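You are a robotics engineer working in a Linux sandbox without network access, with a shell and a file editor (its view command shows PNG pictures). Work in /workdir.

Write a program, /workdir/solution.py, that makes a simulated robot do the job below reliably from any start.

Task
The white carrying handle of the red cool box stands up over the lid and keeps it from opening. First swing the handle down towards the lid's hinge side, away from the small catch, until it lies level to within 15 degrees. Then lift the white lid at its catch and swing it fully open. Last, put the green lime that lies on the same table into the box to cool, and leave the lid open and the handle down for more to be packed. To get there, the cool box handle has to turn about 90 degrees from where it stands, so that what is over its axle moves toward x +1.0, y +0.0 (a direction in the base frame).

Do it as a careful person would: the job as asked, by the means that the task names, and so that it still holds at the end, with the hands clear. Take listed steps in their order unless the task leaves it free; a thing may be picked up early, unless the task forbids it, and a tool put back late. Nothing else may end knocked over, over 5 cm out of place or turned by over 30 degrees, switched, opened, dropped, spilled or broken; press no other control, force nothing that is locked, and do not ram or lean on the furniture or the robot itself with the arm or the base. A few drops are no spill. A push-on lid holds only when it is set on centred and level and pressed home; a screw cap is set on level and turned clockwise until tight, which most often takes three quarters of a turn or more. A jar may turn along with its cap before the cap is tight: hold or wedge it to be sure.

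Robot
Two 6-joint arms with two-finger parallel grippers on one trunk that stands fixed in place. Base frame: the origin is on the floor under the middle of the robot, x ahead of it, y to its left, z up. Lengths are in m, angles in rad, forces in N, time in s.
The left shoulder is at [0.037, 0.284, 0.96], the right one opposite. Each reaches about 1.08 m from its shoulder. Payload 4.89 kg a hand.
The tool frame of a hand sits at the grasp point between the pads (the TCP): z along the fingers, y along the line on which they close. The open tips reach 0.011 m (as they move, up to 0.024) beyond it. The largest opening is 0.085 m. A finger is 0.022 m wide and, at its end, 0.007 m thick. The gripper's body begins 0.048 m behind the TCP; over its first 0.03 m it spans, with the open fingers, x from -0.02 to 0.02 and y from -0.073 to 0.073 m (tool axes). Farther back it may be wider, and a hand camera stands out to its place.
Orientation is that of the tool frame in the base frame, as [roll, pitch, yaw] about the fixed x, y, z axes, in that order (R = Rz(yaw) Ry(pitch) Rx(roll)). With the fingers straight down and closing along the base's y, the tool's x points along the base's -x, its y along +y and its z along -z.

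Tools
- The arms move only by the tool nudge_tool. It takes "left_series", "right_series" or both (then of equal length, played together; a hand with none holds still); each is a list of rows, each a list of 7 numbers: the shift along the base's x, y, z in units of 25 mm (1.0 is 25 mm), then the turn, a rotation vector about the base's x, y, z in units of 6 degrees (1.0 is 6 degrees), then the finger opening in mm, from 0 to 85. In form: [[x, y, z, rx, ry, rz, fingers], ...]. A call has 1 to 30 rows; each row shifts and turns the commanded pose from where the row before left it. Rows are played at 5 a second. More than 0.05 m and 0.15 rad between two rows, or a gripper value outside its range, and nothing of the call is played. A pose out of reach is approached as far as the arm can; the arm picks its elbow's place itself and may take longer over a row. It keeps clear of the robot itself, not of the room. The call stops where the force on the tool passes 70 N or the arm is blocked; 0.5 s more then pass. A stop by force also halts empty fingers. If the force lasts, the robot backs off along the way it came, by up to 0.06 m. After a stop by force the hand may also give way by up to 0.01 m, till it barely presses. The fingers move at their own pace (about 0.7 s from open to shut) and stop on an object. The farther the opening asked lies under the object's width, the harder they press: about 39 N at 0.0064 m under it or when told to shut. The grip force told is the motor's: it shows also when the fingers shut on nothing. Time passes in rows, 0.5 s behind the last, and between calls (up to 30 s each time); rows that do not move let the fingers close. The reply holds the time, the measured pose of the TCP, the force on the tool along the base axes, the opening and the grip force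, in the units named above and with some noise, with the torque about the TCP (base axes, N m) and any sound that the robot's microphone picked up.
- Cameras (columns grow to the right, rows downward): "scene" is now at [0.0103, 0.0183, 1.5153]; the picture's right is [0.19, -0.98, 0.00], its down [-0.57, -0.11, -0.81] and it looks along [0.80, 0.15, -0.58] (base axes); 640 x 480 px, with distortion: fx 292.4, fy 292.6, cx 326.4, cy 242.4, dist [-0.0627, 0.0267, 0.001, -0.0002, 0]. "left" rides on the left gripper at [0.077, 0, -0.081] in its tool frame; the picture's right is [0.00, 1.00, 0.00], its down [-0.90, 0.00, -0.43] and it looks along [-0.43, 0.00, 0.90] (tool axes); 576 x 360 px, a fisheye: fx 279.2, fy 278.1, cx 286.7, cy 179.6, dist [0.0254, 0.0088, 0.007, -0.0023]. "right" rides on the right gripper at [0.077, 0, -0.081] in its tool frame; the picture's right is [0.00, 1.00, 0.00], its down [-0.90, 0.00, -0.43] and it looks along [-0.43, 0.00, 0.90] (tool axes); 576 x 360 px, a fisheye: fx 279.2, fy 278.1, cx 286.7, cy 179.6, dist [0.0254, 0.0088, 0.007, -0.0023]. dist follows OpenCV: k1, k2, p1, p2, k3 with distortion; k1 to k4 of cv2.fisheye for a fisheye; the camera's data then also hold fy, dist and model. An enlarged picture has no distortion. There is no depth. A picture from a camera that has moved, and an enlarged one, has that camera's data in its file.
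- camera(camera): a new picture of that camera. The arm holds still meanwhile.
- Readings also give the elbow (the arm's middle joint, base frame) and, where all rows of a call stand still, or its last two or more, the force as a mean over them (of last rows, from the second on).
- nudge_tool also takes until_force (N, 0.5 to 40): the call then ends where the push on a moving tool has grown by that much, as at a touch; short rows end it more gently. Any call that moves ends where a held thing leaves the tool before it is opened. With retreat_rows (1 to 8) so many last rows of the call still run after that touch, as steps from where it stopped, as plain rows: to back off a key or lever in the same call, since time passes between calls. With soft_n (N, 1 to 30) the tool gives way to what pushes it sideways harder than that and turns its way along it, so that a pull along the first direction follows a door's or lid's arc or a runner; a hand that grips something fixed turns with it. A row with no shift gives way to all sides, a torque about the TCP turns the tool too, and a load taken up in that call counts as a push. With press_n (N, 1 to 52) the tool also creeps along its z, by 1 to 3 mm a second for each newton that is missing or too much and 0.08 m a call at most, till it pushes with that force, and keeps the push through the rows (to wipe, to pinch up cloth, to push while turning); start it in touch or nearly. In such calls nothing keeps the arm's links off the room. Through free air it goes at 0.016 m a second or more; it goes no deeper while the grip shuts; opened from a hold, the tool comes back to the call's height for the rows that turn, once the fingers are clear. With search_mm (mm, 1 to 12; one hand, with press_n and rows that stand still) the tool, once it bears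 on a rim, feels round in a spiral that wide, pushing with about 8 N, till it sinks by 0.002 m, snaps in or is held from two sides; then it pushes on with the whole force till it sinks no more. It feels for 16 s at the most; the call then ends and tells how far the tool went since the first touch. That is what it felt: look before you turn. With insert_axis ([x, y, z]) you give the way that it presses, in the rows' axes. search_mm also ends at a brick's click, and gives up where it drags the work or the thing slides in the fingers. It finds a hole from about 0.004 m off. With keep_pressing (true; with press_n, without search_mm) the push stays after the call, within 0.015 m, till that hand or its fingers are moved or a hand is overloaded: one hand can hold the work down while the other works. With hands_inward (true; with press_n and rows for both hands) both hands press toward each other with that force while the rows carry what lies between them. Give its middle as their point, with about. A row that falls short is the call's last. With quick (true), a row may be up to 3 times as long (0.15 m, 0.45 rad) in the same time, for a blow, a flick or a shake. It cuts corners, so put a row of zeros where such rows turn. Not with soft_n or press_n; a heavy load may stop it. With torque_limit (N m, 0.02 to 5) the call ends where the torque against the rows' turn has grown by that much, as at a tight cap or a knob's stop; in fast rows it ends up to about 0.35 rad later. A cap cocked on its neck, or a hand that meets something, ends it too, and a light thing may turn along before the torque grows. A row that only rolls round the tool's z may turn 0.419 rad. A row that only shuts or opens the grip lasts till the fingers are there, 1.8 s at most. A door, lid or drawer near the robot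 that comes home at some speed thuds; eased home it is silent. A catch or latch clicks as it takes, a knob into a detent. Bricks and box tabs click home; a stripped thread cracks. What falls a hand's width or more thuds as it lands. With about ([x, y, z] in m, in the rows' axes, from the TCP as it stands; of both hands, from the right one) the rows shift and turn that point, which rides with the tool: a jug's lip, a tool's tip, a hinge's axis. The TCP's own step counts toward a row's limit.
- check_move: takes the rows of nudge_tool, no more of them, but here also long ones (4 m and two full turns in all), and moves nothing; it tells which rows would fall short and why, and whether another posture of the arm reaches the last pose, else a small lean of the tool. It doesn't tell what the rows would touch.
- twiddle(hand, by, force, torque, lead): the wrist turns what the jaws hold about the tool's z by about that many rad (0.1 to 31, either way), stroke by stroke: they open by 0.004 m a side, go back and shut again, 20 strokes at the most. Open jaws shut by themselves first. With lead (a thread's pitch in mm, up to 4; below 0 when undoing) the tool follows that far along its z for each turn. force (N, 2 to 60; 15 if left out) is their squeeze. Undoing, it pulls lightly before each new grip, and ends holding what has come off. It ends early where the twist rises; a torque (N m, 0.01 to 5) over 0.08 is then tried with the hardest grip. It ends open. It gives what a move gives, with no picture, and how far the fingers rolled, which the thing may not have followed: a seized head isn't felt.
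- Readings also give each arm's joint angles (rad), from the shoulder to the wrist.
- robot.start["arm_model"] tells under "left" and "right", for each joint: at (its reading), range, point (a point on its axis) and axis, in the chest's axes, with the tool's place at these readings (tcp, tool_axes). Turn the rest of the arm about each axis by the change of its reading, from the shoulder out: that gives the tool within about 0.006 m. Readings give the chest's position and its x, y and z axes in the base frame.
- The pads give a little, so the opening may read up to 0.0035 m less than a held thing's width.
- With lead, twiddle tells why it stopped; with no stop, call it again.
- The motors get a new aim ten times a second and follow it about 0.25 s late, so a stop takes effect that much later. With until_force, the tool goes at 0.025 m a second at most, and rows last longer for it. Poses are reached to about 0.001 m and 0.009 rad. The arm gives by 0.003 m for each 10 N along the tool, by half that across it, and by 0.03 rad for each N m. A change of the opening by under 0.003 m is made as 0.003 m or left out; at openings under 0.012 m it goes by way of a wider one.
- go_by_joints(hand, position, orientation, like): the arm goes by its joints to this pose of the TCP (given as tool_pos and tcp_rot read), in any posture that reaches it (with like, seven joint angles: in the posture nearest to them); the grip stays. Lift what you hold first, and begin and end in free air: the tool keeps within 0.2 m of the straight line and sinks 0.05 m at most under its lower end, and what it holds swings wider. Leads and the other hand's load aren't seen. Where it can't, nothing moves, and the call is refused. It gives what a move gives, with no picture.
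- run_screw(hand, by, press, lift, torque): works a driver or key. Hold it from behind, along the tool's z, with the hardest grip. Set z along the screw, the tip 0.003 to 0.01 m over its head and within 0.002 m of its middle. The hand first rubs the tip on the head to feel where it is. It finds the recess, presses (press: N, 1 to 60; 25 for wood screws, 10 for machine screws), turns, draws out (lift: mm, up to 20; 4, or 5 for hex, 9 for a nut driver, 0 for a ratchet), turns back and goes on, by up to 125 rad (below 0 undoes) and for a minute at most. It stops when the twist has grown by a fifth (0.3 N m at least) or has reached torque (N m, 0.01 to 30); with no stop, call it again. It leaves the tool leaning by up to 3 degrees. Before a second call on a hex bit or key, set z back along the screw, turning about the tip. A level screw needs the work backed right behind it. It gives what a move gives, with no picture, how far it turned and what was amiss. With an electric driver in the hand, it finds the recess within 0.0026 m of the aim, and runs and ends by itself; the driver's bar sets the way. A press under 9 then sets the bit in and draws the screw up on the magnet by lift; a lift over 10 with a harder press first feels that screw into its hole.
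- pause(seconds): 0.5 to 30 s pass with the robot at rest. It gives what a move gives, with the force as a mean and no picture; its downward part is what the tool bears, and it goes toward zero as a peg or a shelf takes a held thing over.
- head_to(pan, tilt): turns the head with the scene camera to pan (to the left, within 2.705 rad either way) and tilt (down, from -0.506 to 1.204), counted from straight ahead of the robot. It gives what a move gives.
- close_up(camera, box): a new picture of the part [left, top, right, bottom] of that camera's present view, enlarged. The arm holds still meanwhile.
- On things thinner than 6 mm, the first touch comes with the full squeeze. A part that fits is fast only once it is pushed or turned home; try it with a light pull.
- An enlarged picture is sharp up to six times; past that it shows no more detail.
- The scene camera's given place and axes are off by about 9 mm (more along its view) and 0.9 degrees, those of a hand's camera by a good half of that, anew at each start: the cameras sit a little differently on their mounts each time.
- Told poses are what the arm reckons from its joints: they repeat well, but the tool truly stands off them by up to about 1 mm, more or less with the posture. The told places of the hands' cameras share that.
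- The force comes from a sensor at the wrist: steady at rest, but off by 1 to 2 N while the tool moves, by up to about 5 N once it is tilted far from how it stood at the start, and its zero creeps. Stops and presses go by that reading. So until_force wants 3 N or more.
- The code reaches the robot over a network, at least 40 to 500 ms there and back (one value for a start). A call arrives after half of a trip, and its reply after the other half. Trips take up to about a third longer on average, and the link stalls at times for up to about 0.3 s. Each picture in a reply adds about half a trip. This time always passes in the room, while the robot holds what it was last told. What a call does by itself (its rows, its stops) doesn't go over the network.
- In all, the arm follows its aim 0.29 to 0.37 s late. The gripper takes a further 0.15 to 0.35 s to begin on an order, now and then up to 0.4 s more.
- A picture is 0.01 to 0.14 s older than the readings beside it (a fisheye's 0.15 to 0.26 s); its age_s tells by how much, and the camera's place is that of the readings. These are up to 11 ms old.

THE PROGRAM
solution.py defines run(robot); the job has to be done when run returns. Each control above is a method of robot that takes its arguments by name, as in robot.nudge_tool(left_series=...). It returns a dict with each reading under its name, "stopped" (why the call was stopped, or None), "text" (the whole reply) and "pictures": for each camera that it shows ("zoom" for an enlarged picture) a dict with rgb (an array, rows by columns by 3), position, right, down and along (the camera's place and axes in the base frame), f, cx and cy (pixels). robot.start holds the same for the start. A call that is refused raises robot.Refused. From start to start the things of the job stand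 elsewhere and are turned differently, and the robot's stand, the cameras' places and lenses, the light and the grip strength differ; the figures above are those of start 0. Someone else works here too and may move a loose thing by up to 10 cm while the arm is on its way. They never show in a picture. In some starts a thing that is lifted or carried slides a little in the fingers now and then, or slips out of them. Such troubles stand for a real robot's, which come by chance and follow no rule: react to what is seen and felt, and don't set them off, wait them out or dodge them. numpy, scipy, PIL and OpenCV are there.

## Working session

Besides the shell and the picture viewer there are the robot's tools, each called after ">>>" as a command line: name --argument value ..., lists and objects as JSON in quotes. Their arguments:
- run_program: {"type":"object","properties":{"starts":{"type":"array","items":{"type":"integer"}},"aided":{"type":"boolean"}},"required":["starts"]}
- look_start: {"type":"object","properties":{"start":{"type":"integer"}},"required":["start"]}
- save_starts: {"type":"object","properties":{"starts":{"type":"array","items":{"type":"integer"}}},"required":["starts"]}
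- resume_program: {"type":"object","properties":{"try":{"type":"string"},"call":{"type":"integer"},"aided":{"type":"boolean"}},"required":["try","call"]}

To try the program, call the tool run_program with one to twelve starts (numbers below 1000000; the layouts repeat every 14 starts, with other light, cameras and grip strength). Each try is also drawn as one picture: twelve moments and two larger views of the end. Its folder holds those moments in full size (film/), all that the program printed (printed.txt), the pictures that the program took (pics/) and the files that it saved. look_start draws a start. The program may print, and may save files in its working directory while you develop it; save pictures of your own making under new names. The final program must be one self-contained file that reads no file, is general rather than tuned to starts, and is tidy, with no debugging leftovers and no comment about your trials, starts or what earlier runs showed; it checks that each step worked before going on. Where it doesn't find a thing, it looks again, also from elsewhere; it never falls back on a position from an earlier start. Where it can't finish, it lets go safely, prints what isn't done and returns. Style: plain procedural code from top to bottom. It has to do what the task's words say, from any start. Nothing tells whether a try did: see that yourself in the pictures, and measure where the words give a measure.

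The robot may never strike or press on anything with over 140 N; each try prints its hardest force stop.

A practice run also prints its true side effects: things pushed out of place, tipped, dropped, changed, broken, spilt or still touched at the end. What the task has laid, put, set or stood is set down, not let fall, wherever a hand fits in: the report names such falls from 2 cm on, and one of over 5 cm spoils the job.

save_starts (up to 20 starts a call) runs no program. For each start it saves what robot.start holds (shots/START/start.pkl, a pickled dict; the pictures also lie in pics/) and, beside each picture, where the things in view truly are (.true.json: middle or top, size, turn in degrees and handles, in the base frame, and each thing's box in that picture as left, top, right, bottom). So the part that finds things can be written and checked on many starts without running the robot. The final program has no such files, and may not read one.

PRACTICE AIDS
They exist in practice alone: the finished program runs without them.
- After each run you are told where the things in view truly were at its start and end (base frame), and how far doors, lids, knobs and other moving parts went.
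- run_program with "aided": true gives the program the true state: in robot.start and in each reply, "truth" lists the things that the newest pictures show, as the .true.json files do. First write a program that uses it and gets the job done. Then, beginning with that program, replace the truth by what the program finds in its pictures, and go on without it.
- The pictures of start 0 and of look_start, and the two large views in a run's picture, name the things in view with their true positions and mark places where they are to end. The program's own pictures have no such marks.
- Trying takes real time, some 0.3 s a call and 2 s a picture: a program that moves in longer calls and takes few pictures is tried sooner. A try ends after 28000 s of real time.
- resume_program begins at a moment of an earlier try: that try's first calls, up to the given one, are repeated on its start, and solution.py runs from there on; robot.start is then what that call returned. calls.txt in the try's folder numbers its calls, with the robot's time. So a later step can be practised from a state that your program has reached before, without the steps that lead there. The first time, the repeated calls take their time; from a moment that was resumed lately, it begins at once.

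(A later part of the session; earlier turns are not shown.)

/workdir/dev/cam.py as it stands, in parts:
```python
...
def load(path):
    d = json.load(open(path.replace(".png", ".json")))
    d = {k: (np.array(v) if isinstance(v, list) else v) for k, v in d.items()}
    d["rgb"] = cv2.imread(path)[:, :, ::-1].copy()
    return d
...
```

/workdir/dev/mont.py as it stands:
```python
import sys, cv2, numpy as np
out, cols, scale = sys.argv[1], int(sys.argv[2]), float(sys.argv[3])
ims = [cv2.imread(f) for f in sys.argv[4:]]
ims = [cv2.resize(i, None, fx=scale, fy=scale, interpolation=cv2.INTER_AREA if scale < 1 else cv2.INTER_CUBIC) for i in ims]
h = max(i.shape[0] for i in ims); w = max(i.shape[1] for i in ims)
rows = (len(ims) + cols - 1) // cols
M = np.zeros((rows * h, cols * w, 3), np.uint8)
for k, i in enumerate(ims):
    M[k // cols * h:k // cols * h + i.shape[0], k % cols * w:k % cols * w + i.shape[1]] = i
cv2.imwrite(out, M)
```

>>> run_program --starts '[0,1,2,3,4,5,6,7,8,9,10,11]' --aided true

```text
start 0: the program ran to its end; ended at 39 s after 27 calls; force stops 0; side effects: none; picture: runs/016_start0/film.png
truly, at the start (base frame, m): cool box handle middle [0.576, 0.195, 1.124], turned to 0.0 degrees (shut -96.0, open 96.0); cool box lid middle [0.575, 0.192, 1.075], turned to -0.0 degrees (shut 0.0, open 105.0); lime middle [0.654, -0.297, 0.773], turned -150.0 degrees; cool box middle [0.576, 0.192, 0.894], turned -91.0 degrees
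truly, at the end (base frame, m): cool box handle middle [0.576, 0.195, 1.124], turned to 0.0 degrees (shut -96.0, open 96.0); cool box lid middle [0.575, 0.192, 1.075], turned to -0.0 degrees (shut 0.0, open 105.0); lime middle [0.654, -0.297, 0.773], turned -150.0 degrees; cool box middle [0.576, 0.192, 0.894], turned -91.0 degrees
truly, parts that move: cool box handle turns from -96 (shut) to 96 (open) degrees: 0 at the start, 0 to 0 on the way, 0 at the end; cool box lid turns from 0 (shut) to 105 (open) degrees: -0 at the start, -0 to -0 on the way, -0 at the end
guess_box -> True err(mm, box axes) [-6.2 -2.4 -1.2] yaw 1.27 deg, sd [50. 50. 50.]   (0.4s)
fit_box -> 0.9934065934065934 err(mm, box axes) [-2.9 -5.8 -2.6] yaw -0.02 deg, sd [3.  2.9 3.6]   (0.3s)
   t 3.9 left rows 6  pos [0.3903, 0.3814, 1.3357] F [-0.1, -0.1, 0.2] w 0.0852 g 0.1  
   t 7.2 right rows 13  pos [0.3903, -0.3811, 1.3361] F [0.3, -0.6, 0.0] w 0.0852 g 0.1  
   t 9.8 left rows 9  pos [0.3502, 0.1858, 1.1418] F [0.1, 0.7, 0.3] w 0.0852 g 0.1  
look_at -> left    (0.0s)
fit_box -> 1.0 err(mm, box axes) [-2.7 -4.3  1.8] yaw -0.02 deg, sd [2.4 2.5 2.5]   (0.1s)
catch_shows -> True  ((125.5117), (12.403))  (0.0s)
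   t 16.9 left rows 24  pos [0.2985, 0.2068, 1.1089] F [1.8, 0.2, 0.9] w 0.0852 g 0.1  
look_at -> left    (0.0s)
fit_box -> 1.0 err(mm, box axes) [ 1.6 -0.2  2.5] yaw -0.03 deg, sd [1.5 0.5 2.1]   (0.1s)
survey True
left 180 [0.05  0.016]
left 150 [0.0282 0.016 ]
left 210 [0.0282 0.016 ]
right 180 [0.05  0.016]
right 150 [0.0282 0.016 ]
right 210 [0.0282 0.016 ]
   t 23.6 left rows 24  pos [0.4921, 0.1937, 1.1552] F [-0.5, -0.1, 0.1] w 0.0852 g 0.0  
   t 29.5 left rows 26 {'until_force': 3.5} pos [0.4925, 0.1936, 1.1048] F [-0.2, 0.5, 0.0] w 0.0852 g 0.2  
TOUCH -0.085 0.0 0.3438 [-0.0835  0.0003  0.3548]
   t 30.7 left rows 3  pos [0.4924, 0.1934, 1.1453] F [-0.1, 0.2, -0.4] w 0.0852 g 0.0  
left 180 [0.0551 0.016 ]
left 150 [0.0381 0.016 ]
left 210 [0.0381 0.016 ]
right 180 [-0.35   -0.1614]
right 150 [-0.35   -0.1614]
right 210 [-0.35   -0.1614]
   t 32.0 left rows 3  pos [0.4839, 0.2835, 1.1541] F [-0.1, -0.2, 0.3] w 0.0852 g 0.0  
   t 37.9 left rows 26 {'until_force': 3.5} pos [0.4843, 0.2832, 1.1055] F [-0.4, -0.1, 1.1] w 0.0852 g 0.1  
TOUCH -0.095 0.09 0.3444999999999999 [-0.0931  0.0898  0.3555]
   t 39.2 left rows 3  pos [0.4843, 0.2831, 1.1452] F [-0.1, 0.1, -0.4] w 0.0852 g 0.0

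start 1: the program ran to its end; ended at 46 s after 27 calls; force stops 0; side effects: none; picture: runs/016_start1/film.png
truly, at the start (base frame, m): cool box handle middle [0.556, 0.21, 1.124], turned to 0.0 degrees (shut -96.0, open 96.0); cool box lid middle [0.555, 0.207, 1.075], turned to -0.0 degrees (shut 0.0, open 105.0); lime middle [0.761, -0.291, 0.773], turned -129.0 degrees; cool box middle [0.556, 0.207, 0.894], turned -79.0 degrees
truly, at the end (base frame, m): cool box handle middle [0.556, 0.21, 1.124], turned to 0.0 degrees (shut -96.0, open 96.0); cool box lid middle [0.555, 0.207, 1.075], turned to -0.0 degrees (shut 0.0, open 105.0); lime middle [0.761, -0.291, 0.773], turned -129.0 degrees; cool box middle [0.556, 0.207, 0.894], turned -79.0 degrees; cap middle [0.837, 0.471, 1.034], turned -90.0 degrees
truly, parts that move: cool box handle turns from -96 (shut) to 96 (open) degrees: 0 at the start, 0 to 0 on the way, 0 at the end; cool box lid turns from 0 (shut) to 105 (open) degrees: -0 at the start, -0 to -0 on the way, -0 at the end
guess_box -> True err(mm, box axes) [-16.4  -6.4   5.3] yaw -0.50 deg, sd [50. 50. 50.]   (0.4s)
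fit_box -> 0.9572072072072072 err(mm, box axes) [0.6 1.6 5.7] yaw -0.14 deg, sd [3.1 3.5 4.5]   (0.3s)
   t 4.9 left rows 4  pos [0.3901, 0.3817, 1.3358] F [0.3, -0.3, 0.7] w 0.0851 g 0.1  
   t 8.7 right rows 13  pos [0.3898, -0.3818, 1.3356] F [-0.4, 0.4, 0.0] w 0.0851 g 0.1  
   t 11.8 left rows 10  pos [0.3388, 0.1611, 1.1495] F [-0.7, 0.3, 0.5] w 0.0851 g 0.0  
look_at -> left    (0.0s)
fit_box -> 1.0 err(mm, box axes) [ 2.5 -3.1  1.6] yaw 0.03 deg, sd [2.4 2.7 2.4]   (0.1s)
catch_shows -> True  ((110.24609), (10.317551))  (0.0s)
   t 20.8 left rows 24  pos [0.29, 0.1784, 1.1137] F [-1.0, -0.7, 0.6] w 0.0851 g 0.1  
look_at -> left    (0.0s)
fit_box -> 1.0 err(mm, box axes) [ 1.8 -0.6  1.4] yaw 0.05 deg, sd [1.4 0.5 2.1]   (0.1s)
survey True
left 180 [0.05  0.016]
left 150 [0.0282 0.016 ]
left 210 [0.0282 0.016 ]
right 180 [0.05  0.016]
right 150 [0.0282 0.016 ]
right 210 [0.0282 0.016 ]
   t 28.6 left rows 24  pos [0.4742, 0.191, 1.1528] F [-0.3, 0.0, 0.6] w 0.0851 g 0.1  
   t 34.7 left rows 26 {'until_force': 3.5} pos [0.4744, 0.1908, 1.1041] F [0.4, -0.2, 0.3] w 0.0851 g 0.0  
TOUCH -0.085 0.0 0.34310000000000007 [-0.0832 -0.0003  0.3541]
   t 36.3 left rows 3  pos [0.4739, 0.1908, 1.1442] F [0.4, 0.0, -0.5] w 0.0851 g 0.1  
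left 180 [0.0551 0.016 ]
left 150 [0.0381 0.016 ]
left 210 [0.0381 0.016 ]
right 180 [-0.1402 -0.0694]
right 150 [-0.1402 -0.0694]
right 210 [-0.1402 -0.0694]
   t 38.2 left rows 3  pos [0.4476, 0.2771, 1.1532] F [0.0, 0.1, -0.2] w 0.0851 g 0.0  
   t 44.3 left rows 26 {'until_force': 3.5} pos [0.4481, 0.2769, 1.1035] F [0.0, 0.1, 0.2] w 0.0851 g 0.0  
TOUCH -0.095 0.09 0.3424999999999999 [-0.0926  0.0892  0.3535]
   t 45.9 left rows 3  pos [0.448, 0.2767, 1.1438] F [-0.1, -0.4, -0.2] w 0.0851 g 0.0

start 2: the program ran to its end; ended at 41 s after 27 calls; force stops 0; side effects: none; picture: runs/016_start2/film.png
truly, at the start (base frame, m): cool box handle middle [0.664, 0.173, 1.124], turned to 0.0 degrees (shut -96.0, open 96.0); cool box lid middle [0.664, 0.171, 1.075], turned to -0.0 degrees (shut 0.0, open 105.0); lime middle [0.564, -0.3, 0.773], turned 84.0 degrees; cool box middle [0.665, 0.171, 0.894], turned -71.0 degrees
truly, at the end (base frame, m): cool box handle middle [0.664, 0.173, 1.124], turned to 0.0 degrees (shut -96.0, open 96.0); cool box lid middle [0.664, 0.171, 1.075], turned to -0.0 degrees (shut 0.0, open 105.0); lime middle [0.564, -0.3, 0.773], turned 84.0 degrees; cool box middle [0.665, 0.171, 0.894], turned -71.0 degrees
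truly, parts that move: cool box handle turns from -96 (shut) to 96 (open) degrees: 0 at the start, 0 to 0 on the way, 0 at the end; cool box lid turns from 0 (shut) to 105 (open) degrees: -0 at the start, -0 to -0 on the way, -0 at the end
guess_box -> True err(mm, box axes) [4.7 8.3 6.4] yaw -0.99 deg, sd [50. 50. 50.]   (0.4s)
fit_box -> 1.0 err(mm, box axes) [-0.7 -3.3  6.3] yaw -0.11 deg, sd [3.2 3.1 3.1]   (0.2s)
   t 4.1 left rows 6  pos [0.39, 0.3818, 1.3356] F [0.1, 0.1, -0.2] w 0.0851 g 0.2  
   t 7.4 right rows 12  pos [0.3896, -0.3814, 1.336] F [0.4, -0.1, -0.1] w 0.0851 g 0.0  
   t 10.8 left rows 13  pos [0.4573, 0.0876, 1.1503] F [0.4, 0.2, 0.0] w 0.0851 g 0.2  
look_at -> left    (0.0s)
fit_box -> 1.0 err(mm, box axes) [-2.  -4.   7.3] yaw -0.15 deg, sd [2.4 2.5 2.3]   (0.1s)
catch_shows -> True  ((98.65674), (10.99852))  (0.0s)
   t 18.3 left rows 24  pos [0.4029, 0.1031, 1.1199] F [-0.3, 1.4, -1.3] w 0.0851 g 0.1  
look_at -> left    (0.1s)
fit_box -> 1.0 err(mm, box axes) [-2.8  0.8  7.2] yaw -0.13 deg, sd [1.3 0.6 2. ]   (0.1s)
survey True
left 180 [0.05  0.016]
left 150 [0.0282 0.016 ]
left 210 [0.0282 0.016 ]
right 180 [0.05  0.016]
right 150 [0.0282 0.016 ]
right 210 [0.0282 0.016 ]
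   t 25.3 left rows 24  pos [0.5812, 0.1425, 1.1591] F [0.1, -0.2, 0.0] w 0.0851 g 0.0  
   t 31.3 left rows 26 {'until_force': 3.5} pos [0.5815, 0.1423, 1.11] F [0.1, -0.2, 0.5] w 0.0851 g 0.0  
TOUCH -0.085 0.0 0.3490000000000001 [-0.0883  0.0007  0.36  ]
   t 32.6 left rows 3  pos [0.5815, 0.1425, 1.1491] F [0.0, 0.4, -0.8] w 0.0851 g 0.1  
left 180 [0.0551 0.016 ]
left 150 [0.0381 0.016 ]
left 210 [0.0381 0.016 ]
right 180 [-0.35   -0.0733]
right 150 [-0.35   -0.0733]
right 210 [-0.35   -0.0733]
   t 34.1 left rows 3  pos [0.5427, 0.2246, 1.1596] F [0.0, 0.0, -0.1] w 0.0851 g 0.0  
   t 40.0 left rows 26 {'until_force': 3.5} pos [0.5431, 0.2245, 1.1102] F [0.2, 0.1, 0.4] w 0.0851 g 0.0  
TOUCH -0.095 0.09 0.34920000000000007 [-0.0971  0.091   0.3602]
   t 41.4 left rows 3  pos [0.5428, 0.2247, 1.1503] F [0.1, 0.1, -0.1] w 0.0851 g 0.1

start 3: the program ran to its end; ended at 46 s after 27 calls; force stops 0; side effects: none; picture: runs/016_start3/film.png
truly, at the start (base frame, m): cool box handle middle [0.532, 0.145, 1.124], turned to 0.0 degrees (shut -96.0, open 96.0); cool box lid middle [0.53, 0.143, 1.075], turned to -0.0 degrees (shut 0.0, open 105.0); lime middle [0.637, -0.129, 0.773], turned 64.0 degrees; cool box middle [0.531, 0.143, 0.894], turned -105.0 degrees
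truly, at the end (base frame, m): cool box handle middle [0.532, 0.145, 1.124], turned to 0.0 degrees (shut -96.0, open 96.0); cool box lid middle [0.53, 0.143, 1.075], turned to -0.0 degrees (shut 0.0, open 105.0); lime middle [0.637, -0.129, 0.773], turned 64.0 degrees; cool box middle [0.531, 0.143, 0.894], turned -105.0 degrees; cap middle [0.837, 0.471, 1.034], turned -90.0 degrees
truly, parts that move: cool box handle turns from -96 (shut) to 96 (open) degrees: 0 at the start, 0 to 0 on the way, 0 at the end; cool box lid turns from 0 (shut) to 105 (open) degrees: -0 at the start, -0 to -0 on the way, -0 at the end
guess_box -> True err(mm, box axes) [ 9.1 12.5  0.8] yaw 1.27 deg, sd [50. 50. 50.]   (0.4s)
fit_box -> 0.9672489082969432 err(mm, box axes) [ 1.  -0.4 -0.4] yaw 0.07 deg, sd [2.9 2.8 3.8]   (0.2s)
   t 5.5 left rows 7  pos [0.3905, 0.382, 1.3359] F [0.3, -0.2, 0.2] w 0.0853 g 0.1  
   t 8.6 right rows 9  pos [0.3899, -0.382, 1.3354] F [0.4, 0.3, 0.2] w 0.0853 g 0.1  
   t 11.8 left rows 10  pos [0.317, 0.2085, 1.1437] F [-0.1, -0.1, -0.1] w 0.0853 g 0.0  
look_at -> left    (0.0s)
fit_box -> 0.9962546816479401 err(mm, box axes) [0.7 0.2 3.2] yaw 0.10 deg, sd [2.4 2.5 2.4]   (0.1s)
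catch_shows -> True  ((110.38933), (13.107918))  (0.0s)
   t 21.0 left rows 24  pos [0.2834, 0.2174, 1.1242] F [-0.2, 0.1, 0.8] w 0.0853 g 0.1  
look_at -> left    (0.1s)
fit_box -> 0.9931506849315068 err(mm, box axes) [ 0.2 -1.2  3. ] yaw 0.08 deg, sd [1.2 0.7 2. ]   (0.1s)
survey True
left 180 [0.05  0.016]
left 150 [0.0282 0.016 ]
left 210 [0.0282 0.016 ]
right 180 [0.05   0.0156]
right 150 [0.0282 0.016 ]
right 210 [0.0282 0.016 ]
   t 28.9 left rows 24  pos [0.4481, 0.1635, 1.155] F [0.2, -0.2, 0.1] w 0.0853 g 0.0  
   t 35.0 left rows 26 {'until_force': 3.5} pos [0.4486, 0.1634, 1.1049] F [0.2, -0.2, 0.0] w 0.0853 g 0.1  
TOUCH -0.085 0.0 0.3439 [-0.0849 -0.0016  0.3549]
   t 36.5 left rows 3  pos [0.4479, 0.1636, 1.1449] F [0.6, -0.1, -0.8] w 0.0853 g 0.0  
left 180 [0.0551 0.016 ]
left 150 [0.0381 0.016 ]
left 210 [0.0381 0.016 ]
right 180 [-0.0946 -0.0804]
right 150 [-0.0946 -0.0804]
right 210 [-0.0946 -0.0804]
   t 38.3 left rows 3  pos [0.4631, 0.2531, 1.1548] F [1.0, -0.3, 0.1] w 0.0853 g 0.1  
   t 44.3 left rows 26 {'until_force': 3.5} pos [0.4633, 0.2529, 1.1058] F [0.3, -0.4, 0.4] w 0.0853 g 0.2  
TOUCH -0.095 0.09 0.3447999999999999 [-0.0938  0.0887  0.3558]
   t 45.8 left rows 3  pos [0.4628, 0.2532, 1.1457] F [0.2, 0.0, -0.5] w 0.0853 g 0.0

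start 4: the program ran to its end; ended at 58 s after 29 calls; force stops 0; side effects: none; picture: runs/016_start4/film.png
truly, at the start (base frame, m): cool box handle middle [0.603, 0.228, 1.124], turned to 0.0 degrees (shut -96.0, open 96.0); cool box lid middle [0.606, 0.227, 1.075], turned to -0.0 degrees (shut 0.0, open 105.0); lime middle [0.753, -0.18, 0.773], turned 166.0 degrees; cool box middle [0.606, 0.228, 0.894], turned -4.0 degrees
truly, at the end (base frame, m): cool box handle middle [0.603, 0.228, 1.124], turned to 0.0 degrees (shut -96.0, open 96.0); cool box lid middle [0.606, 0.227, 1.075], turned to -0.0 degrees (shut 0.0, open 105.0); lime middle [0.753, -0.18, 0.773], turned 166.0 degrees; cool box middle [0.606, 0.228, 0.894], turned -4.0 degrees
truly, parts that move: cool box handle turns from -96 (shut) to 96 (open) degrees: 0 at the start, 0 to 0 on the way, 0 at the end; cool box lid turns from 0 (shut) to 105 (open) degrees: -0 at the start, -0 to -0 on the way, -0 at the end
guess_box -> True err(mm, box axes) [  5.5   0.3 -12.2] yaw 0.24 deg, sd [50. 50. 50.]   (0.4s)
fit_box -> 0.9251101321585903 err(mm, box axes) [  0.8   1.5 -10.8] yaw 0.25 deg, sd [3.1 2.9 4.5]   (0.2s)
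   t 6.0 left rows 4  pos [0.3904, 0.3819, 1.3356] F [-0.3, 0.2, 0.6] w 0.0853 g 0.1  
   t 10.5 right rows 15  pos [0.3902, -0.3816, 1.3361] F [-0.3, 0.6, 0.6] w 0.0853 g 0.2  
   t 15.8 right rows 19  pos [0.6173, -0.0782, 1.0584] F [-1.7, -0.4, 0.8] w 0.0853 g 0.0  
look_at -> right    (0.0s)
fit_box -> 0.9627118644067797 err(mm, box axes) [-3.9  2.4  0.3] yaw 0.40 deg, sd [2.4 2.2 1.7]   (0.2s)
catch_shows -> True  ((72.409195), (39.70785))  (0.0s)
   t 26.1 right rows 24  pos [0.5607, -0.0627, 1.0934] F [0.6, 0.1, 0.0] w 0.0853 g 0.1  
look_at -> right    (0.0s)
fit_box -> 1.0 err(mm, box axes) [ 0.2 -0.1  4.1] yaw 0.44 deg, sd [0.4 1.1 0.8]   (0.1s)
survey True
left 180 [0.05  0.016]
left 150 [0.0282 0.016 ]
left 210 [0.0282 0.016 ]
right 180 [0.05  0.016]
right 150 [0.0282 0.016 ]
right 210 [0.0282 0.016 ]
   t 34.5 right rows 24  pos [0.3898, -0.382, 1.3357] F [0.0, 0.0, -0.3] w 0.0853 g 0.0  
   t 39.8 left rows 19  pos [0.6004, 0.1431, 1.1561] F [0.0, 0.9, -0.2] w 0.0853 g 0.0  
   t 46.0 left rows 26 {'until_force': 3.5} pos [0.6005, 0.1432, 1.1072] F [0.6, 1.2, 0.8] w 0.0853 g 0.1  
TOUCH -0.085 0.0 0.34619999999999995 [-0.085  -0.0008  0.3572]
   t 47.7 left rows 3  pos [0.6008, 0.1431, 1.1469] F [0.3, 0.8, 0.3] w 0.0853 g 0.0  
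left 180 [0.0551 0.016 ]
left 150 [0.0381 0.016 ]
left 210 [0.0381 0.016 ]
right 180 [-0.071  -0.0728]
right 150 [-0.071  -0.0728]
right 210 [-0.071  -0.0728]
   t 50.0 left rows 3  pos [0.5098, 0.1395, 1.1556] F [1.1, 0.1, 0.2] w 0.0853 g 0.1  
   t 56.2 left rows 26 {'until_force': 3.5} pos [0.51, 0.1394, 1.1069] F [0.3, 0.5, 1.2] w 0.0853 g 0.0  
TOUCH -0.095 0.09 0.3459 [-0.0955  0.0891  0.3569]
   t 57.9 left rows 3  pos [0.5099, 0.1395, 1.147] F [0.4, 0.4, -0.3] w 0.0853 g 0.0

start 5: the program ran to its end; ended at 41 s after 27 calls; force stops 0; side effects: none; picture: runs/016_start5/film.png
truly, at the start (base frame, m): cool box handle middle [0.619, 0.235, 1.124], turned to 0.0 degrees (shut -96.0, open 96.0); cool box lid middle [0.618, 0.232, 1.075], turned to -0.0 degrees (shut 0.0, open 105.0); lime middle [0.566, -0.144, 0.773], turned 38.0 degrees; cool box middle [0.619, 0.232, 0.894], turned -89.0 degrees
truly, at the end (base frame, m): cool box handle middle [0.619, 0.235, 1.124], turned to 0.0 degrees (shut -96.0, open 96.0); cool box lid middle [0.618, 0.232, 1.075], turned to -0.0 degrees (shut 0.0, open 105.0); lime middle [0.566, -0.144, 0.773], turned 38.0 degrees; cool box middle [0.619, 0.232, 0.894], turned -89.0 degrees
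truly, parts that move: cool box handle turns from -96 (shut) to 96 (open) degrees: 0 at the start, 0 to 0 on the way, 0 at the end; cool box lid turns from 0 (shut) to 105 (open) degrees: -0 at the start, -0 to -0 on the way, -0 at the end
guess_box -> True err(mm, box axes) [ 4.9 -1.   3.2] yaw 0.45 deg, sd [50. 50. 50.]   (0.4s)
fit_box -> 0.9955947136563876 err(mm, box axes) [-2.6 -1.7  2.9] yaw -0.08 deg, sd [3.1 3.  3.3]   (0.2s)
   t 4.2 left rows 6  pos [0.3905, 0.3817, 1.3359] F [-0.3, -0.6, 0.2] w 0.0853 g 0.1  
   t 7.7 right rows 13  pos [0.3905, -0.3816, 1.3363] F [0.2, 0.4, 0.3] w 0.0853 g 0.2  
   t 10.2 left rows 8  pos [0.3935, 0.224, 1.1474] F [0.2, 0.0, -0.3] w 0.0853 g 0.1  
look_at -> left    (0.0s)
fit_box -> 1.0 err(mm, box axes) [-1.4 -1.6  3. ] yaw -0.09 deg, sd [2.5 2.5 2.4]   (0.1s)
catch_shows -> True  ((103.4629), (11.386551))  (0.0s)
   t 17.9 left rows 24  pos [0.349, 0.244, 1.1167] F [2.1, -0.5, -1.9] w 0.0853 g 0.1  
look_at -> left    (0.1s)
fit_box -> 1.0 err(mm, box axes) [ 0.6 -0.6  3.1] yaw -0.05 deg, sd [1.4 0.5 2.2]   (0.1s)
survey True
left 180 [0.05  0.016]
left 150 [0.0282 0.016 ]
left 210 [0.0282 0.016 ]
right 180 [-0.35   0.016]
right 150 [-0.35   0.016]
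right 210 [-0.35   0.016]
   t 25.0 left rows 24  pos [0.5345, 0.2307, 1.155] F [0.4, 0.2, -0.5] w 0.0853 g 0.1  
   t 31.0 left rows 26 {'until_force': 3.5} pos [0.5346, 0.2308, 1.1054] F [0.3, 0.3, 0.2] w 0.0853 g 0.0  
TOUCH -0.085 0.0 0.34439999999999993 [-0.0844 -0.0003  0.3554]
   t 32.4 left rows 3  pos [0.5351, 0.2308, 1.1454] F [0.2, -0.1, -0.7] w 0.0853 g 0.0  
left 180 [0.0551 0.016 ]
left 150 [0.0381 0.016 ]
left 210 [0.0381 0.016 ]
right 180 [-0.35 -0.35]
right 150 [-0.35 -0.35]
right 210 [-0.35 -0.35]
   t 33.8 left rows 3  pos [0.5234, 0.3204, 1.1549] F [0.5, -0.4, -0.8] w 0.0853 g 0.0  
   t 39.8 left rows 26 {'until_force': 3.5} pos [0.5238, 0.3203, 1.1063] F [0.6, 0.0, -0.2] w 0.0853 g 0.0  
TOUCH -0.095 0.09 0.34530000000000005 [-0.0942  0.0894  0.3563]
   t 41.2 left rows 3  pos [0.5231, 0.3205, 1.1458] F [1.1, 0.5, -1.2] w 0.0853 g 0.1

start 6: the program ran to its end; ended at 44 s after 27 calls; force stops 0; side effects: none; picture: runs/016_start6/film.png
truly, at the start (base frame, m): cool box handle middle [0.622, 0.195, 1.124], turned to 0.0 degrees (shut -96.0, open 96.0); cool box lid middle [0.622, 0.193, 1.075], turned to -0.0 degrees (shut 0.0, open 105.0); lime middle [0.569, -0.195, 0.773], turned 131.0 degrees; cool box middle [0.623, 0.193, 0.894], turned -75.0 degrees
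truly, at the end (base frame, m): cool box handle middle [0.622, 0.195, 1.124], turned to 0.0 degrees (shut -96.0, open 96.0); cool box lid middle [0.622, 0.193, 1.075], turned to -0.0 degrees (shut 0.0, open 105.0); lime middle [0.569, -0.195, 0.773], turned 131.0 degrees; cool box middle [0.623, 0.193, 0.894], turned -75.0 degrees
truly, parts that move: cool box handle turns from -96 (shut) to 96 (open) degrees: 0 at the start, 0 to 0 on the way, 0 at the end; cool box lid turns from 0 (shut) to 105 (open) degrees: -0 at the start, -0 to -0 on the way, -0 at the end
guess_box -> True err(mm, box axes) [-4.9 -9.4 -2.6] yaw 1.04 deg, sd [50. 50. 50.]   (0.4s)
fit_box -> 0.9932735426008968 err(mm, box axes) [ 0.3 -6.5 -0.2] yaw 0.19 deg, sd [3.1 3.1 3.4]   (0.2s)
   t 4.6 left rows 4  pos [0.3902, 0.3818, 1.3363] F [-0.9, 0.2, 0.3] w 0.0853 g 0.0  
   t 8.0 right rows 12  pos [0.3898, -0.3811, 1.3361] F [0.5, 0.0, -0.2] w 0.0853 g 0.1  
   t 11.4 left rows 12  pos [0.4076, 0.1328, 1.1436] F [-1.0, 0.3, -0.2] w 0.0853 g 0.1  
look_at -> left    (0.0s)
fit_box -> 1.0 err(mm, box axes) [ 0.5 -0.5  0.6] yaw 0.31 deg, sd [2.2 2.  2.3]   (0.1s)
catch_shows -> True  ((101.84538), (10.772453))  (0.0s)
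   t 19.9 left rows 24  pos [0.3542, 0.1801, 1.1082] F [0.8, -1.3, -1.3] w 0.0853 g 0.1  
look_at -> left    (0.0s)
fit_box -> 1.0 err(mm, box axes) [ 1.6 -0.3  1.1] yaw 0.25 deg, sd [1.4 0.5 1.9]   (0.1s)
survey True
left 180 [0.05  0.016]
left 150 [0.0282 0.016 ]
left 210 [0.0282 0.016 ]
right 180 [0.05  0.016]
right 150 [0.0282 0.016 ]
right 210 [0.0282 0.016 ]
   t 27.5 left rows 24  pos [0.5424, 0.17, 1.1534] F [-1.2, 0.5, -0.6] w 0.0853 g 0.0  
   t 33.5 left rows 26 {'until_force': 3.5} pos [0.5425, 0.1702, 1.1043] F [-0.4, 0.6, 0.2] w 0.0853 g 0.0  
TOUCH -0.085 0.0 0.34330000000000005 [-0.0837 -0.0008  0.3543]
   t 35.0 left rows 3  pos [0.5429, 0.1702, 1.1441] F [0.0, 1.1, -0.4] w 0.0853 g 0.1  
left 180 [0.0551 0.016 ]
left 150 [0.0381 0.016 ]
left 210 [0.0381 0.016 ]
right 180 [-0.35   -0.0729]
right 150 [-0.35   -0.0729]
right 210 [-0.35   -0.0729]
   t 36.6 left rows 3  pos [0.5088, 0.2551, 1.1522] F [0.0, 1.0, -0.5] w 0.0853 g 0.1  
   t 42.6 left rows 26 {'until_force': 3.5} pos [0.5089, 0.2544, 1.1039] F [-0.6, 0.4, -0.1] w 0.0853 g 0.0  
TOUCH -0.095 0.09 0.3429000000000001 [-0.094   0.0892  0.3539]
   t 44.1 left rows 3  pos [0.5085, 0.2544, 1.1433] F [-0.6, 0.5, -0.6] w 0.0853 g 0.1

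start 7: the program ran to its end; ended at 46 s after 27 calls; force stops 0; side effects: none; picture: runs/016_start7/film.png
truly, at the start (base frame, m): cool box handle middle [0.55, 0.011, 1.124], turned to 0.0 degrees (shut -96.0, open 96.0); cool box lid middle [0.549, 0.008, 1.075], turned to -0.0 degrees (shut 0.0, open 105.0); lime middle [0.548, -0.289, 0.773], turned -177.0 degrees; cool box middle [0.55, 0.008, 0.894], turned -91.0 degrees
truly, at the end (base frame, m): cool box handle middle [0.55, 0.011, 1.124], turned to 0.0 degrees (shut -96.0, open 96.0); cool box lid middle [0.549, 0.008, 1.075], turned to -0.0 degrees (shut 0.0, open 105.0); lime middle [0.548, -0.289, 0.773], turned -177.0 degrees; cool box middle [0.55, 0.008, 0.894], turned -91.0 degrees
truly, parts that move: cool box handle turns from -96 (shut) to 96 (open) degrees: 0 at the start, 0 to 0 on the way, 0 at the end; cool box lid turns from 0 (shut) to 105 (open) degrees: -0 at the start, -0 to -0 on the way, -0 at the end
guess_box -> True err(mm, box axes) [ 9.8  5.5 -5.7] yaw 0.11 deg, sd [50. 50. 50.]   (0.4s)
fit_box -> 0.9912472647702407 err(mm, box axes) [ 3.3 -0.7 -1.5] yaw -0.05 deg, sd [2.9 3.2 4.1]   (0.2s)
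   t 5.4 left rows 8  pos [0.3904, 0.3818, 1.336] F [-0.1, -0.9, 0.7] w 0.0853 g 0.2  
   t 8.3 right rows 9  pos [0.3902, -0.3817, 1.3357] F [0.0, -0.1, 0.5] w 0.0853 g 0.1  
   t 12.8 left rows 17  pos [0.3293, 0.0183, 1.1421] F [0.6, 0.0, 1.2] w 0.0853 g 0.0  
look_at -> left    (0.0s)
fit_box -> 1.0 err(mm, box axes) [0.7 1.  5.5] yaw 0.03 deg, sd [2.4 2.4 2.5]   (0.2s)
catch_shows -> True  ((131.31265), (16.03109))  (0.0s)
   t 21.6 left rows 24  pos [0.2878, 0.0725, 1.1127] F [-1.0, -4.3, 1.2] w 0.0853 g 0.1  
look_at -> left    (0.1s)
fit_box -> 1.0 err(mm, box axes) [-1.4  0.6  4.6] yaw 0.06 deg, sd [1.5 0.5 2.1]   (0.1s)
survey True
left 180 [0.05  0.016]
left 150 [0.0282 0.016 ]
left 210 [0.0282 0.016 ]
right 180 [0.05  0.016]
right 150 [0.0282 0.016 ]
right 210 [0.0282 0.016 ]
   t 29.1 left rows 24  pos [0.4633, 0.0089, 1.1567] F [-0.2, 0.4, 0.2] w 0.0853 g 0.0  
   t 35.1 left rows 26 {'until_force': 3.5} pos [0.4633, 0.0092, 1.1075] F [0.4, 0.2, 0.5] w 0.0853 g 0.0  
TOUCH -0.085 0.0 0.3464999999999999 [-0.0867 -0.0001  0.3575]
   t 36.6 left rows 3  pos [0.4631, 0.0095, 1.1469] F [0.2, 0.6, 0.1] w 0.0853 g 0.0  
left 180 [0.0551 0.016 ]
left 150 [0.0381 0.016 ]
left 210 [0.0381 0.016 ]
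right 180 [-0.0763 -0.0656]
right 150 [-0.0763 -0.0656]
right 210 [-0.0763 -0.0656]
   t 38.5 left rows 3  pos [0.4553, 0.1, 1.1573] F [0.7, -0.1, 0.6] w 0.0853 g 0.1  
   t 44.6 left rows 26 {'until_force': 3.5} pos [0.4551, 0.0996, 1.1074] F [-0.2, -0.1, 0.2] w 0.0853 g 0.1  
TOUCH -0.095 0.09 0.34639999999999993 [-0.0963  0.0902  0.3574]
   t 46.0 left rows 3  pos [0.4546, 0.0997, 1.1473] F [0.4, 0.0, -1.0] w 0.0853 g 0.0

start 8: the program ran to its end; ended at 47 s after 27 calls; force stops 0; side effects: none; picture: runs/016_start8/film.png
truly, at the start (base frame, m): cool box handle middle [0.64, 0.236, 1.124], turned to 0.0 degrees (shut -96.0, open 96.0); cool box lid middle [0.64, 0.234, 1.075], turned to -0.0 degrees (shut 0.0, open 105.0); lime middle [0.555, -0.325, 0.773], turned 59.0 degrees; cool box middle [0.641, 0.234, 0.894], turned -71.0 degrees
truly, at the end (base frame, m): cool box handle middle [0.64, 0.236, 1.124], turned to 0.0 degrees (shut -96.0, open 96.0); cool box lid middle [0.64, 0.234, 1.075], turned to -0.0 degrees (shut 0.0, open 105.0); lime middle [0.555, -0.325, 0.773], turned 59.0 degrees; cool box middle [0.641, 0.234, 0.894], turned -71.0 degrees
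truly, parts that move: cool box handle turns from -96 (shut) to 96 (open) degrees: 0 at the start, 0 to 0 on the way, 0 at the end; cool box lid turns from 0 (shut) to 105 (open) degrees: -0 at the start, -0 to -0 on the way, -0 at the end
guess_box -> True err(mm, box axes) [-2.3 11.8  0.5] yaw -0.18 deg, sd [50. 50. 50.]   (0.4s)
fit_box -> 1.0 err(mm, box axes) [-1.5 -3.   1.6] yaw -0.18 deg, sd [3.1 3.1 3. ]   (0.2s)
   t 5.5 left rows 6  pos [0.3906, 0.3814, 1.3359] F [-0.3, -0.1, 0.1] w 0.0853 g 0.2  
   t 9.1 right rows 12  pos [0.3894, -0.3817, 1.3353] F [0.1, 0.0, 0.5] w 0.0853 g 0.1  
   t 12.6 left rows 11  pos [0.4277, 0.1632, 1.1456] F [-1.1, 0.2, 0.6] w 0.0853 g 0.0  
look_at -> left    (0.0s)
fit_box -> 1.0 err(mm, box axes) [-1.5  0.3  3.4] yaw -0.12 deg, sd [2.1 2.  2.3]   (0.1s)
catch_shows -> True  ((102.25521), (9.297691))  (0.0s)
   t 21.8 left rows 24  pos [0.3708, 0.2046, 1.1114] F [-4.3, -4.3, 1.3] w 0.0853 g 0.1  
look_at -> left    (0.0s)
fit_box -> 1.0 err(mm, box axes) [ 0.8 -0.4  3.8] yaw 0.02 deg, sd [1.4 0.5 1.9]   (0.1s)
survey True
left 180 [0.05  0.016]
left 150 [0.0282 0.016 ]
left 210 [0.0282 0.016 ]
right 180 [-0.35   0.016]
right 150 [-0.35   0.016]
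right 210 [-0.35   0.016]
   t 29.7 left rows 24  pos [0.5618, 0.2057, 1.1562] F [-0.4, 0.5, -0.1] w 0.0853 g 0.0  
   t 35.9 left rows 26 {'until_force': 3.5} pos [0.5616, 0.2057, 1.1058] F [-0.4, 0.0, 0.2] w 0.0853 g 0.0  
TOUCH -0.085 0.0 0.3447999999999999 [-0.0843 -0.0005  0.3558]
   t 37.5 left rows 3  pos [0.5616, 0.2058, 1.1458] F [0.3, -0.1, -0.5] w 0.0853 g 0.1  
left 180 [0.0551 0.016 ]
left 150 [0.0381 0.016 ]
left 210 [0.0381 0.016 ]
right 180 [-0.35 -0.35]
right 150 [-0.35 -0.35]
right 210 [-0.35 -0.35]
   t 39.3 left rows 3  pos [0.5225, 0.2874, 1.1565] F [0.2, -0.3, -0.4] w 0.0853 g 0.0  
   t 45.5 left rows 26 {'until_force': 3.5} pos [0.5227, 0.2881, 1.1067] F [-0.5, 0.6, 0.2] w 0.0853 g 0.1  
TOUCH -0.095 0.09 0.3457 [-0.0939  0.0901  0.3567]
   t 47.1 left rows 3  pos [0.5227, 0.2879, 1.1464] F [-0.6, 0.3, -0.7] w 0.0853 g 0.0

start 9: the program ran to its end; ended at 39 s after 27 calls; force stops 0; side effects: none; picture: runs/016_start9/film.png
truly, at the start (base frame, m): cool box handle middle [0.586, 0.218, 1.124], turned to 0.0 degrees (shut -96.0, open 96.0); cool box lid middle [0.585, 0.215, 1.075], turned to -0.0 degrees (shut 0.0, open 105.0); lime middle [0.476, -0.198, 0.773], turned 68.0 degrees; cool box middle [0.586, 0.215, 0.894], turned -92.0 degrees
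truly, at the end (base frame, m): cool box handle middle [0.586, 0.218, 1.124], turned to 0.0 degrees (shut -96.0, open 96.0); cool box lid middle [0.585, 0.215, 1.075], turned to -0.0 degrees (shut 0.0, open 105.0); lime middle [0.476, -0.198, 0.773], turned 68.0 degrees; cool box middle [0.586, 0.215, 0.894], turned -92.0 degrees
truly, parts that move: cool box handle turns from -96 (shut) to 96 (open) degrees: 0 at the start, 0 to 0 on the way, 0 at the end; cool box lid turns from 0 (shut) to 105 (open) degrees: -0 at the start, -0 to -0 on the way, -0 at the end
guess_box -> True err(mm, box axes) [-9.1 -7.1 13. ] yaw 0.39 deg, sd [50. 50. 50.]   (0.3s)
fit_box -> 0.993421052631579 err(mm, box axes) [-9.6 -0.6 13.3] yaw 0.00 deg, sd [3.  2.9 3.8]   (0.2s)
   t 4.0 left rows 7  pos [0.3901, 0.3818, 1.3357] F [-0.2, -0.6, 0.5] w 0.0852 g 0.2  
   t 7.2 right rows 13  pos [0.3898, -0.3813, 1.3354] F [0.2, 0.0, 0.2] w 0.0852 g 0.0  
   t 9.6 left rows 8  pos [0.3531, 0.229, 1.1574] F [0.4, -0.4, 0.7] w 0.0852 g 0.0  
look_at -> left    (0.0s)
fit_box -> 0.9928057553956835 err(mm, box axes) [-8.1 -1.5 10.4] yaw 0.08 deg, sd [2.4 2.4 2.5]   (0.1s)
catch_shows -> True  ((91.97478), (5.009117))  (0.0s)
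   t 16.7 left rows 24  pos [0.304, 0.2376, 1.1176] F [1.0, -4.0, 1.0] w 0.0852 g 0.0  
look_at -> left    (0.0s)
fit_box -> 1.0 err(mm, box axes) [-4.6 -1.5 11.7] yaw -0.00 deg, sd [1.5 0.5 2.1]   (0.1s)
survey True
left 180 [0.05  0.016]
left 150 [0.0282 0.016 ]
left 210 [0.0282 0.016 ]
right 180 [0.05  0.016]
right 150 [0.0282 0.016 ]
right 210 [0.0282 0.016 ]
   t 23.6 left rows 24  pos [0.4964, 0.2157, 1.164] F [0.2, 0.2, 0.4] w 0.0852 g 0.0  
   t 29.4 left rows 26 {'until_force': 3.5} pos [0.4964, 0.2159, 1.115] F [0.2, -0.3, 0.7] w 0.0852 g 0.1  
TOUCH -0.085 0.0 0.354 [-0.0896 -0.0018  0.365 ]
   t 30.7 left rows 3  pos [0.4962, 0.2156, 1.1551] F [0.0, 0.0, -0.3] w 0.0852 g 0.2  
left 180 [0.0533 0.016 ]
left 150 [0.0381 0.016 ]
left 210 [0.0381 0.016 ]
right 180 [-0.35 -0.35]
right 150 [-0.35 -0.35]
right 210 [-0.35 -0.35]
   t 32.0 left rows 3  pos [0.4887, 0.3068, 1.1639] F [-0.4, 0.1, -0.3] w 0.0852 g 0.1  
   t 37.8 left rows 26 {'until_force': 3.5} pos [0.4892, 0.307, 1.1141] F [-0.2, 0.0, 0.2] w 0.0852 g 0.1  
TOUCH -0.095 0.09 0.3531000000000001 [-0.0995  0.0891  0.3641]
   t 39.1 left rows 3  pos [0.4888, 0.307, 1.1537] F [0.0, 0.3, -0.2] w 0.0852 g 0.1

start 10: the program ran to its end; ended at 51 s after 27 calls; force stops 0; side effects: none; picture: runs/016_start10/film.png
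truly, at the start (base frame, m): cool box handle middle [0.577, 0.27, 1.124], turned to 0.0 degrees (shut -96.0, open 96.0); cool box lid middle [0.577, 0.268, 1.075], turned to -0.0 degrees (shut 0.0, open 105.0); lime middle [0.478, -0.17, 0.773], turned 136.0 degrees; cool box middle [0.578, 0.268, 0.894], turned -74.0 degrees
truly, at the end (base frame, m): cool box handle middle [0.577, 0.27, 1.124], turned to 0.0 degrees (shut -96.0, open 96.0); cool box lid middle [0.577, 0.268, 1.075], turned to -0.0 degrees (shut 0.0, open 105.0); lime middle [0.478, -0.17, 0.773], turned 136.0 degrees; cool box middle [0.578, 0.268, 0.894], turned -74.0 degrees
truly, parts that move: cool box handle turns from -96 (shut) to 96 (open) degrees: 0 at the start, 0 to 0 on the way, 0 at the end; cool box lid turns from 0 (shut) to 105 (open) degrees: -0 at the start, -0 to -0 on the way, -0 at the end
guess_box -> True err(mm, box axes) [11.4  2.6  6.9] yaw -0.77 deg, sd [50. 50. 50.]   (0.4s)
fit_box -> 0.9931192660550459 err(mm, box axes) [-4.3 -8.4 -1.8] yaw -0.29 deg, sd [3.1 3.2 4. ]   (0.3s)
   t 5.9 left rows 4  pos [0.3903, 0.3821, 1.336] F [-0.1, -0.2, -0.2] w 0.0853 g 0.0  
   t 10.1 right rows 13  pos [0.3897, -0.3817, 1.3359] F [0.8, 0.4, 0.3] w 0.0853 g 0.0  
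   t 13.5 left rows 10  pos [0.3637, 0.191, 1.1415] F [0.0, -0.4, 0.5] w 0.0853 g 0.0  
look_at -> left    (0.0s)
fit_box -> 1.0 err(mm, box axes) [-7.1 -4.6  5.7] yaw -0.02 deg, sd [2.5 2.7 2.4]   (0.2s)
catch_shows -> True  ((71.72071), (7.611656))  (0.0s)
   t 24.1 left rows 24  pos [0.3069, 0.2112, 1.118] F [0.6, -1.2, 2.2] w 0.0853 g 0.0  
look_at -> left    (0.0s)
fit_box -> 1.0 err(mm, box axes) [-2.9 -0.4  6.3] yaw 0.01 deg, sd [1.4 0.6 2.1]   (0.1s)
survey True
left 180 [0.05  0.016]
left 150 [0.0282 0.016 ]
left 210 [0.0282 0.016 ]
right 180 [-0.1017  0.016 ]
right 150 [-0.1017  0.016 ]
right 210 [-0.1017  0.016 ]
   t 32.5 left rows 24  pos [0.4942, 0.243, 1.1589] F [-0.7, 0.3, -0.4] w 0.0853 g 0.1  
   t 38.8 left rows 26 {'until_force': 3.5} pos [0.4941, 0.2427, 1.1097] F [-0.1, -0.1, 0.1] w 0.0853 g 0.1  
TOUCH -0.085 0.0 0.3486999999999999 [-0.0876 -0.0007  0.3597]
   t 40.4 left rows 3  pos [0.494, 0.2426, 1.1489] F [-0.3, -0.3, -0.9] w 0.0853 g 0.1  
left 180 [0.0551 0.016 ]
left 150 [0.0381 0.016 ]
left 210 [0.0381 0.016 ]
right 180 [-0.35 -0.35]
right 150 [-0.35 -0.35]
right 210 [-0.35 -0.35]
   t 42.6 left rows 3  pos [0.4583, 0.3275, 1.158] F [-0.1, -0.5, -0.4] w 0.0853 g 0.0  
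   t 48.9 left rows 26 {'until_force': 3.5} pos [0.4588, 0.3272, 1.1088] F [-0.2, -0.2, 0.1] w 0.0853 g 0.0  
TOUCH -0.095 0.09 0.3478 [-0.0977  0.0903  0.3588]
   t 50.5 left rows 3  pos [0.4583, 0.3267, 1.1489] F [-0.2, -0.1, -0.9] w 0.0853 g 0.1

start 11: the program ran to its end; ended at 41 s after 27 calls; force stops 0; side effects: none; picture: runs/016_start11/film.png
truly, at the start (base frame, m): cool box handle middle [0.504, 0.159, 1.124], turned to 0.0 degrees (shut -96.0, open 96.0); cool box lid middle [0.502, 0.157, 1.075], turned to -0.0 degrees (shut 0.0, open 105.0); lime middle [0.608, -0.182, 0.773], turned -79.0 degrees; cool box middle [0.503, 0.157, 0.894], turned -113.0 degrees
truly, at the end (base frame, m): cool box handle middle [0.504, 0.159, 1.124], turned to 0.0 degrees (shut -96.0, open 96.0); cool box lid middle [0.502, 0.157, 1.075], turned to -0.0 degrees (shut 0.0, open 105.0); lime middle [0.608, -0.182, 0.773], turned -79.0 degrees; cool box middle [0.503, 0.157, 0.894], turned -113.0 degrees; cap middle [0.787, 0.521, 1.034], turned -90.0 degrees
truly, parts that move: cool box handle turns from -96 (shut) to 96 (open) degrees: 0 at the start, 0 to 0 on the way, 0 at the end; cool box lid turns from 0 (shut) to 105 (open) degrees: -0 at the start, -0 to -0 on the way, -0 at the end
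guess_box -> True err(mm, box axes) [-5.4 -1.8 11.1] yaw -0.55 deg, sd [50. 50. 50.]   (0.4s)
fit_box -> 0.9607390300230947 err(mm, box axes) [-3.6 -0.4  5.5] yaw -0.00 deg, sd [2.9 2.7 4.1]   (0.2s)
   t 4.5 left rows 7  pos [0.3902, 0.3816, 1.3358] F [0.7, -0.7, 0.1] w 0.0851 g 0.0  
   t 7.3 right rows 10  pos [0.3901, -0.3819, 1.3363] F [0.2, -0.1, 0.2] w 0.0851 g 0.0  
   t 10.0 left rows 9  pos [0.2973, 0.2646, 1.1456] F [-0.3, -0.6, 1.0] w 0.0851 g 0.0  
look_at -> left    (0.0s)
fit_box -> 0.9846153846153847 err(mm, box axes) [-2.8  1.3  5.7] yaw 0.07 deg, sd [2.5 2.3 2.4]   (0.1s)
catch_shows -> True  ((132.46875), (3.0250626))  (0.0s)
   t 17.6 left rows 24  pos [0.2487, 0.2717, 1.11] F [0.2, 0.4, -1.6] w 0.0851 g 0.1  
look_at -> left    (0.0s)
fit_box -> 1.0 err(mm, box axes) [-2.  -0.8  6.3] yaw 0.04 deg, sd [1.1 0.9 1.8]   (0.1s)
survey True
left 180 [0.05  0.016]
left 150 [0.0282 0.016 ]
left 210 [0.0282 0.016 ]
right 180 [0.05  0.016]
right 150 [0.0282 0.016 ]
right 210 [0.0282 0.016 ]
   t 24.7 left rows 24  pos [0.4223, 0.1902, 1.1576] F [0.1, 0.5, 0.1] w 0.0851 g 0.1  
   t 30.6 left rows 26 {'until_force': 3.5} pos [0.4228, 0.1901, 1.1086] F [0.5, -0.3, 0.5] w 0.0851 g 0.0  
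TOUCH -0.085 0.0 0.3476 [-0.0868 -0.0004  0.3586]
   t 32.0 left rows 3  pos [0.4229, 0.1903, 1.1481] F [0.7, 0.2, -0.8] w 0.0851 g 0.1  
left 180 [0.0551 0.016 ]
left 150 [0.0381 0.016 ]
left 210 [0.0381 0.016 ]
right 180 [-0.2175 -0.0806]
right 150 [-0.2175 -0.0806]
right 210 [-0.2175 -0.0806]
   t 33.5 left rows 3  pos [0.4477, 0.2771, 1.1584] F [0.3, 0.5, -0.1] w 0.0851 g 0.3  
   t 39.5 left rows 26 {'until_force': 3.5} pos [0.4479, 0.2772, 1.1096] F [-0.1, -0.3, -0.2] w 0.0851 g 0.0  
TOUCH -0.095 0.09 0.3485999999999999 [-0.0972  0.0896  0.3596]
   t 40.9 left rows 3  pos [0.4475, 0.2773, 1.1493] F [0.5, -0.1, -0.7] w 0.0851 g 0.1
```

```bash
cd /workdir; ls runs/016_start4 runs/016_start4/pics | tr '\n' ' '; python3 dev/mont.py /tmp/m.png 2 1.4 $(ls runs/016_start4/pics/*right.png | tail -2) $(ls runs/016_start0/pics/*left.png | tail -2); python3 -c "
import json
print(json.dumps([t for t in json.load(open('shots/0/pics/000_scene.true.json'))['things'] if 'lid' in t['name']]))"
```

```text
runs/016_start4: calls.txt film film.png pics printed.txt solution.py views.pkl  runs/016_start4/pics: 000_left.json 000_left.png 000_right.json 000_right.png 000_scene.json 000_scene.png 002_scene.json 002_scene.png 003_left.json 003_left.png 004_right.json 004_right.png 014_right.json 014_right.png 015_scene.json 015_scene.png 016_right.json 016_right.png 017_zoom.json 017_zoom.png 022_right.json 022_right.png [{"name": "cool box lid", "centre": [0.575, 0.192, 1.075], "handles": [[0.439, 0.194, 1.045]], "moves": "turns", "axis": [0.02, 1.0, 0.0], "pivot": [0.706, 0.19, 1.039], "now": -0.0, "shut_open": [0.0, 105.0], "box": [214, 218, 376, 307]}]
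```

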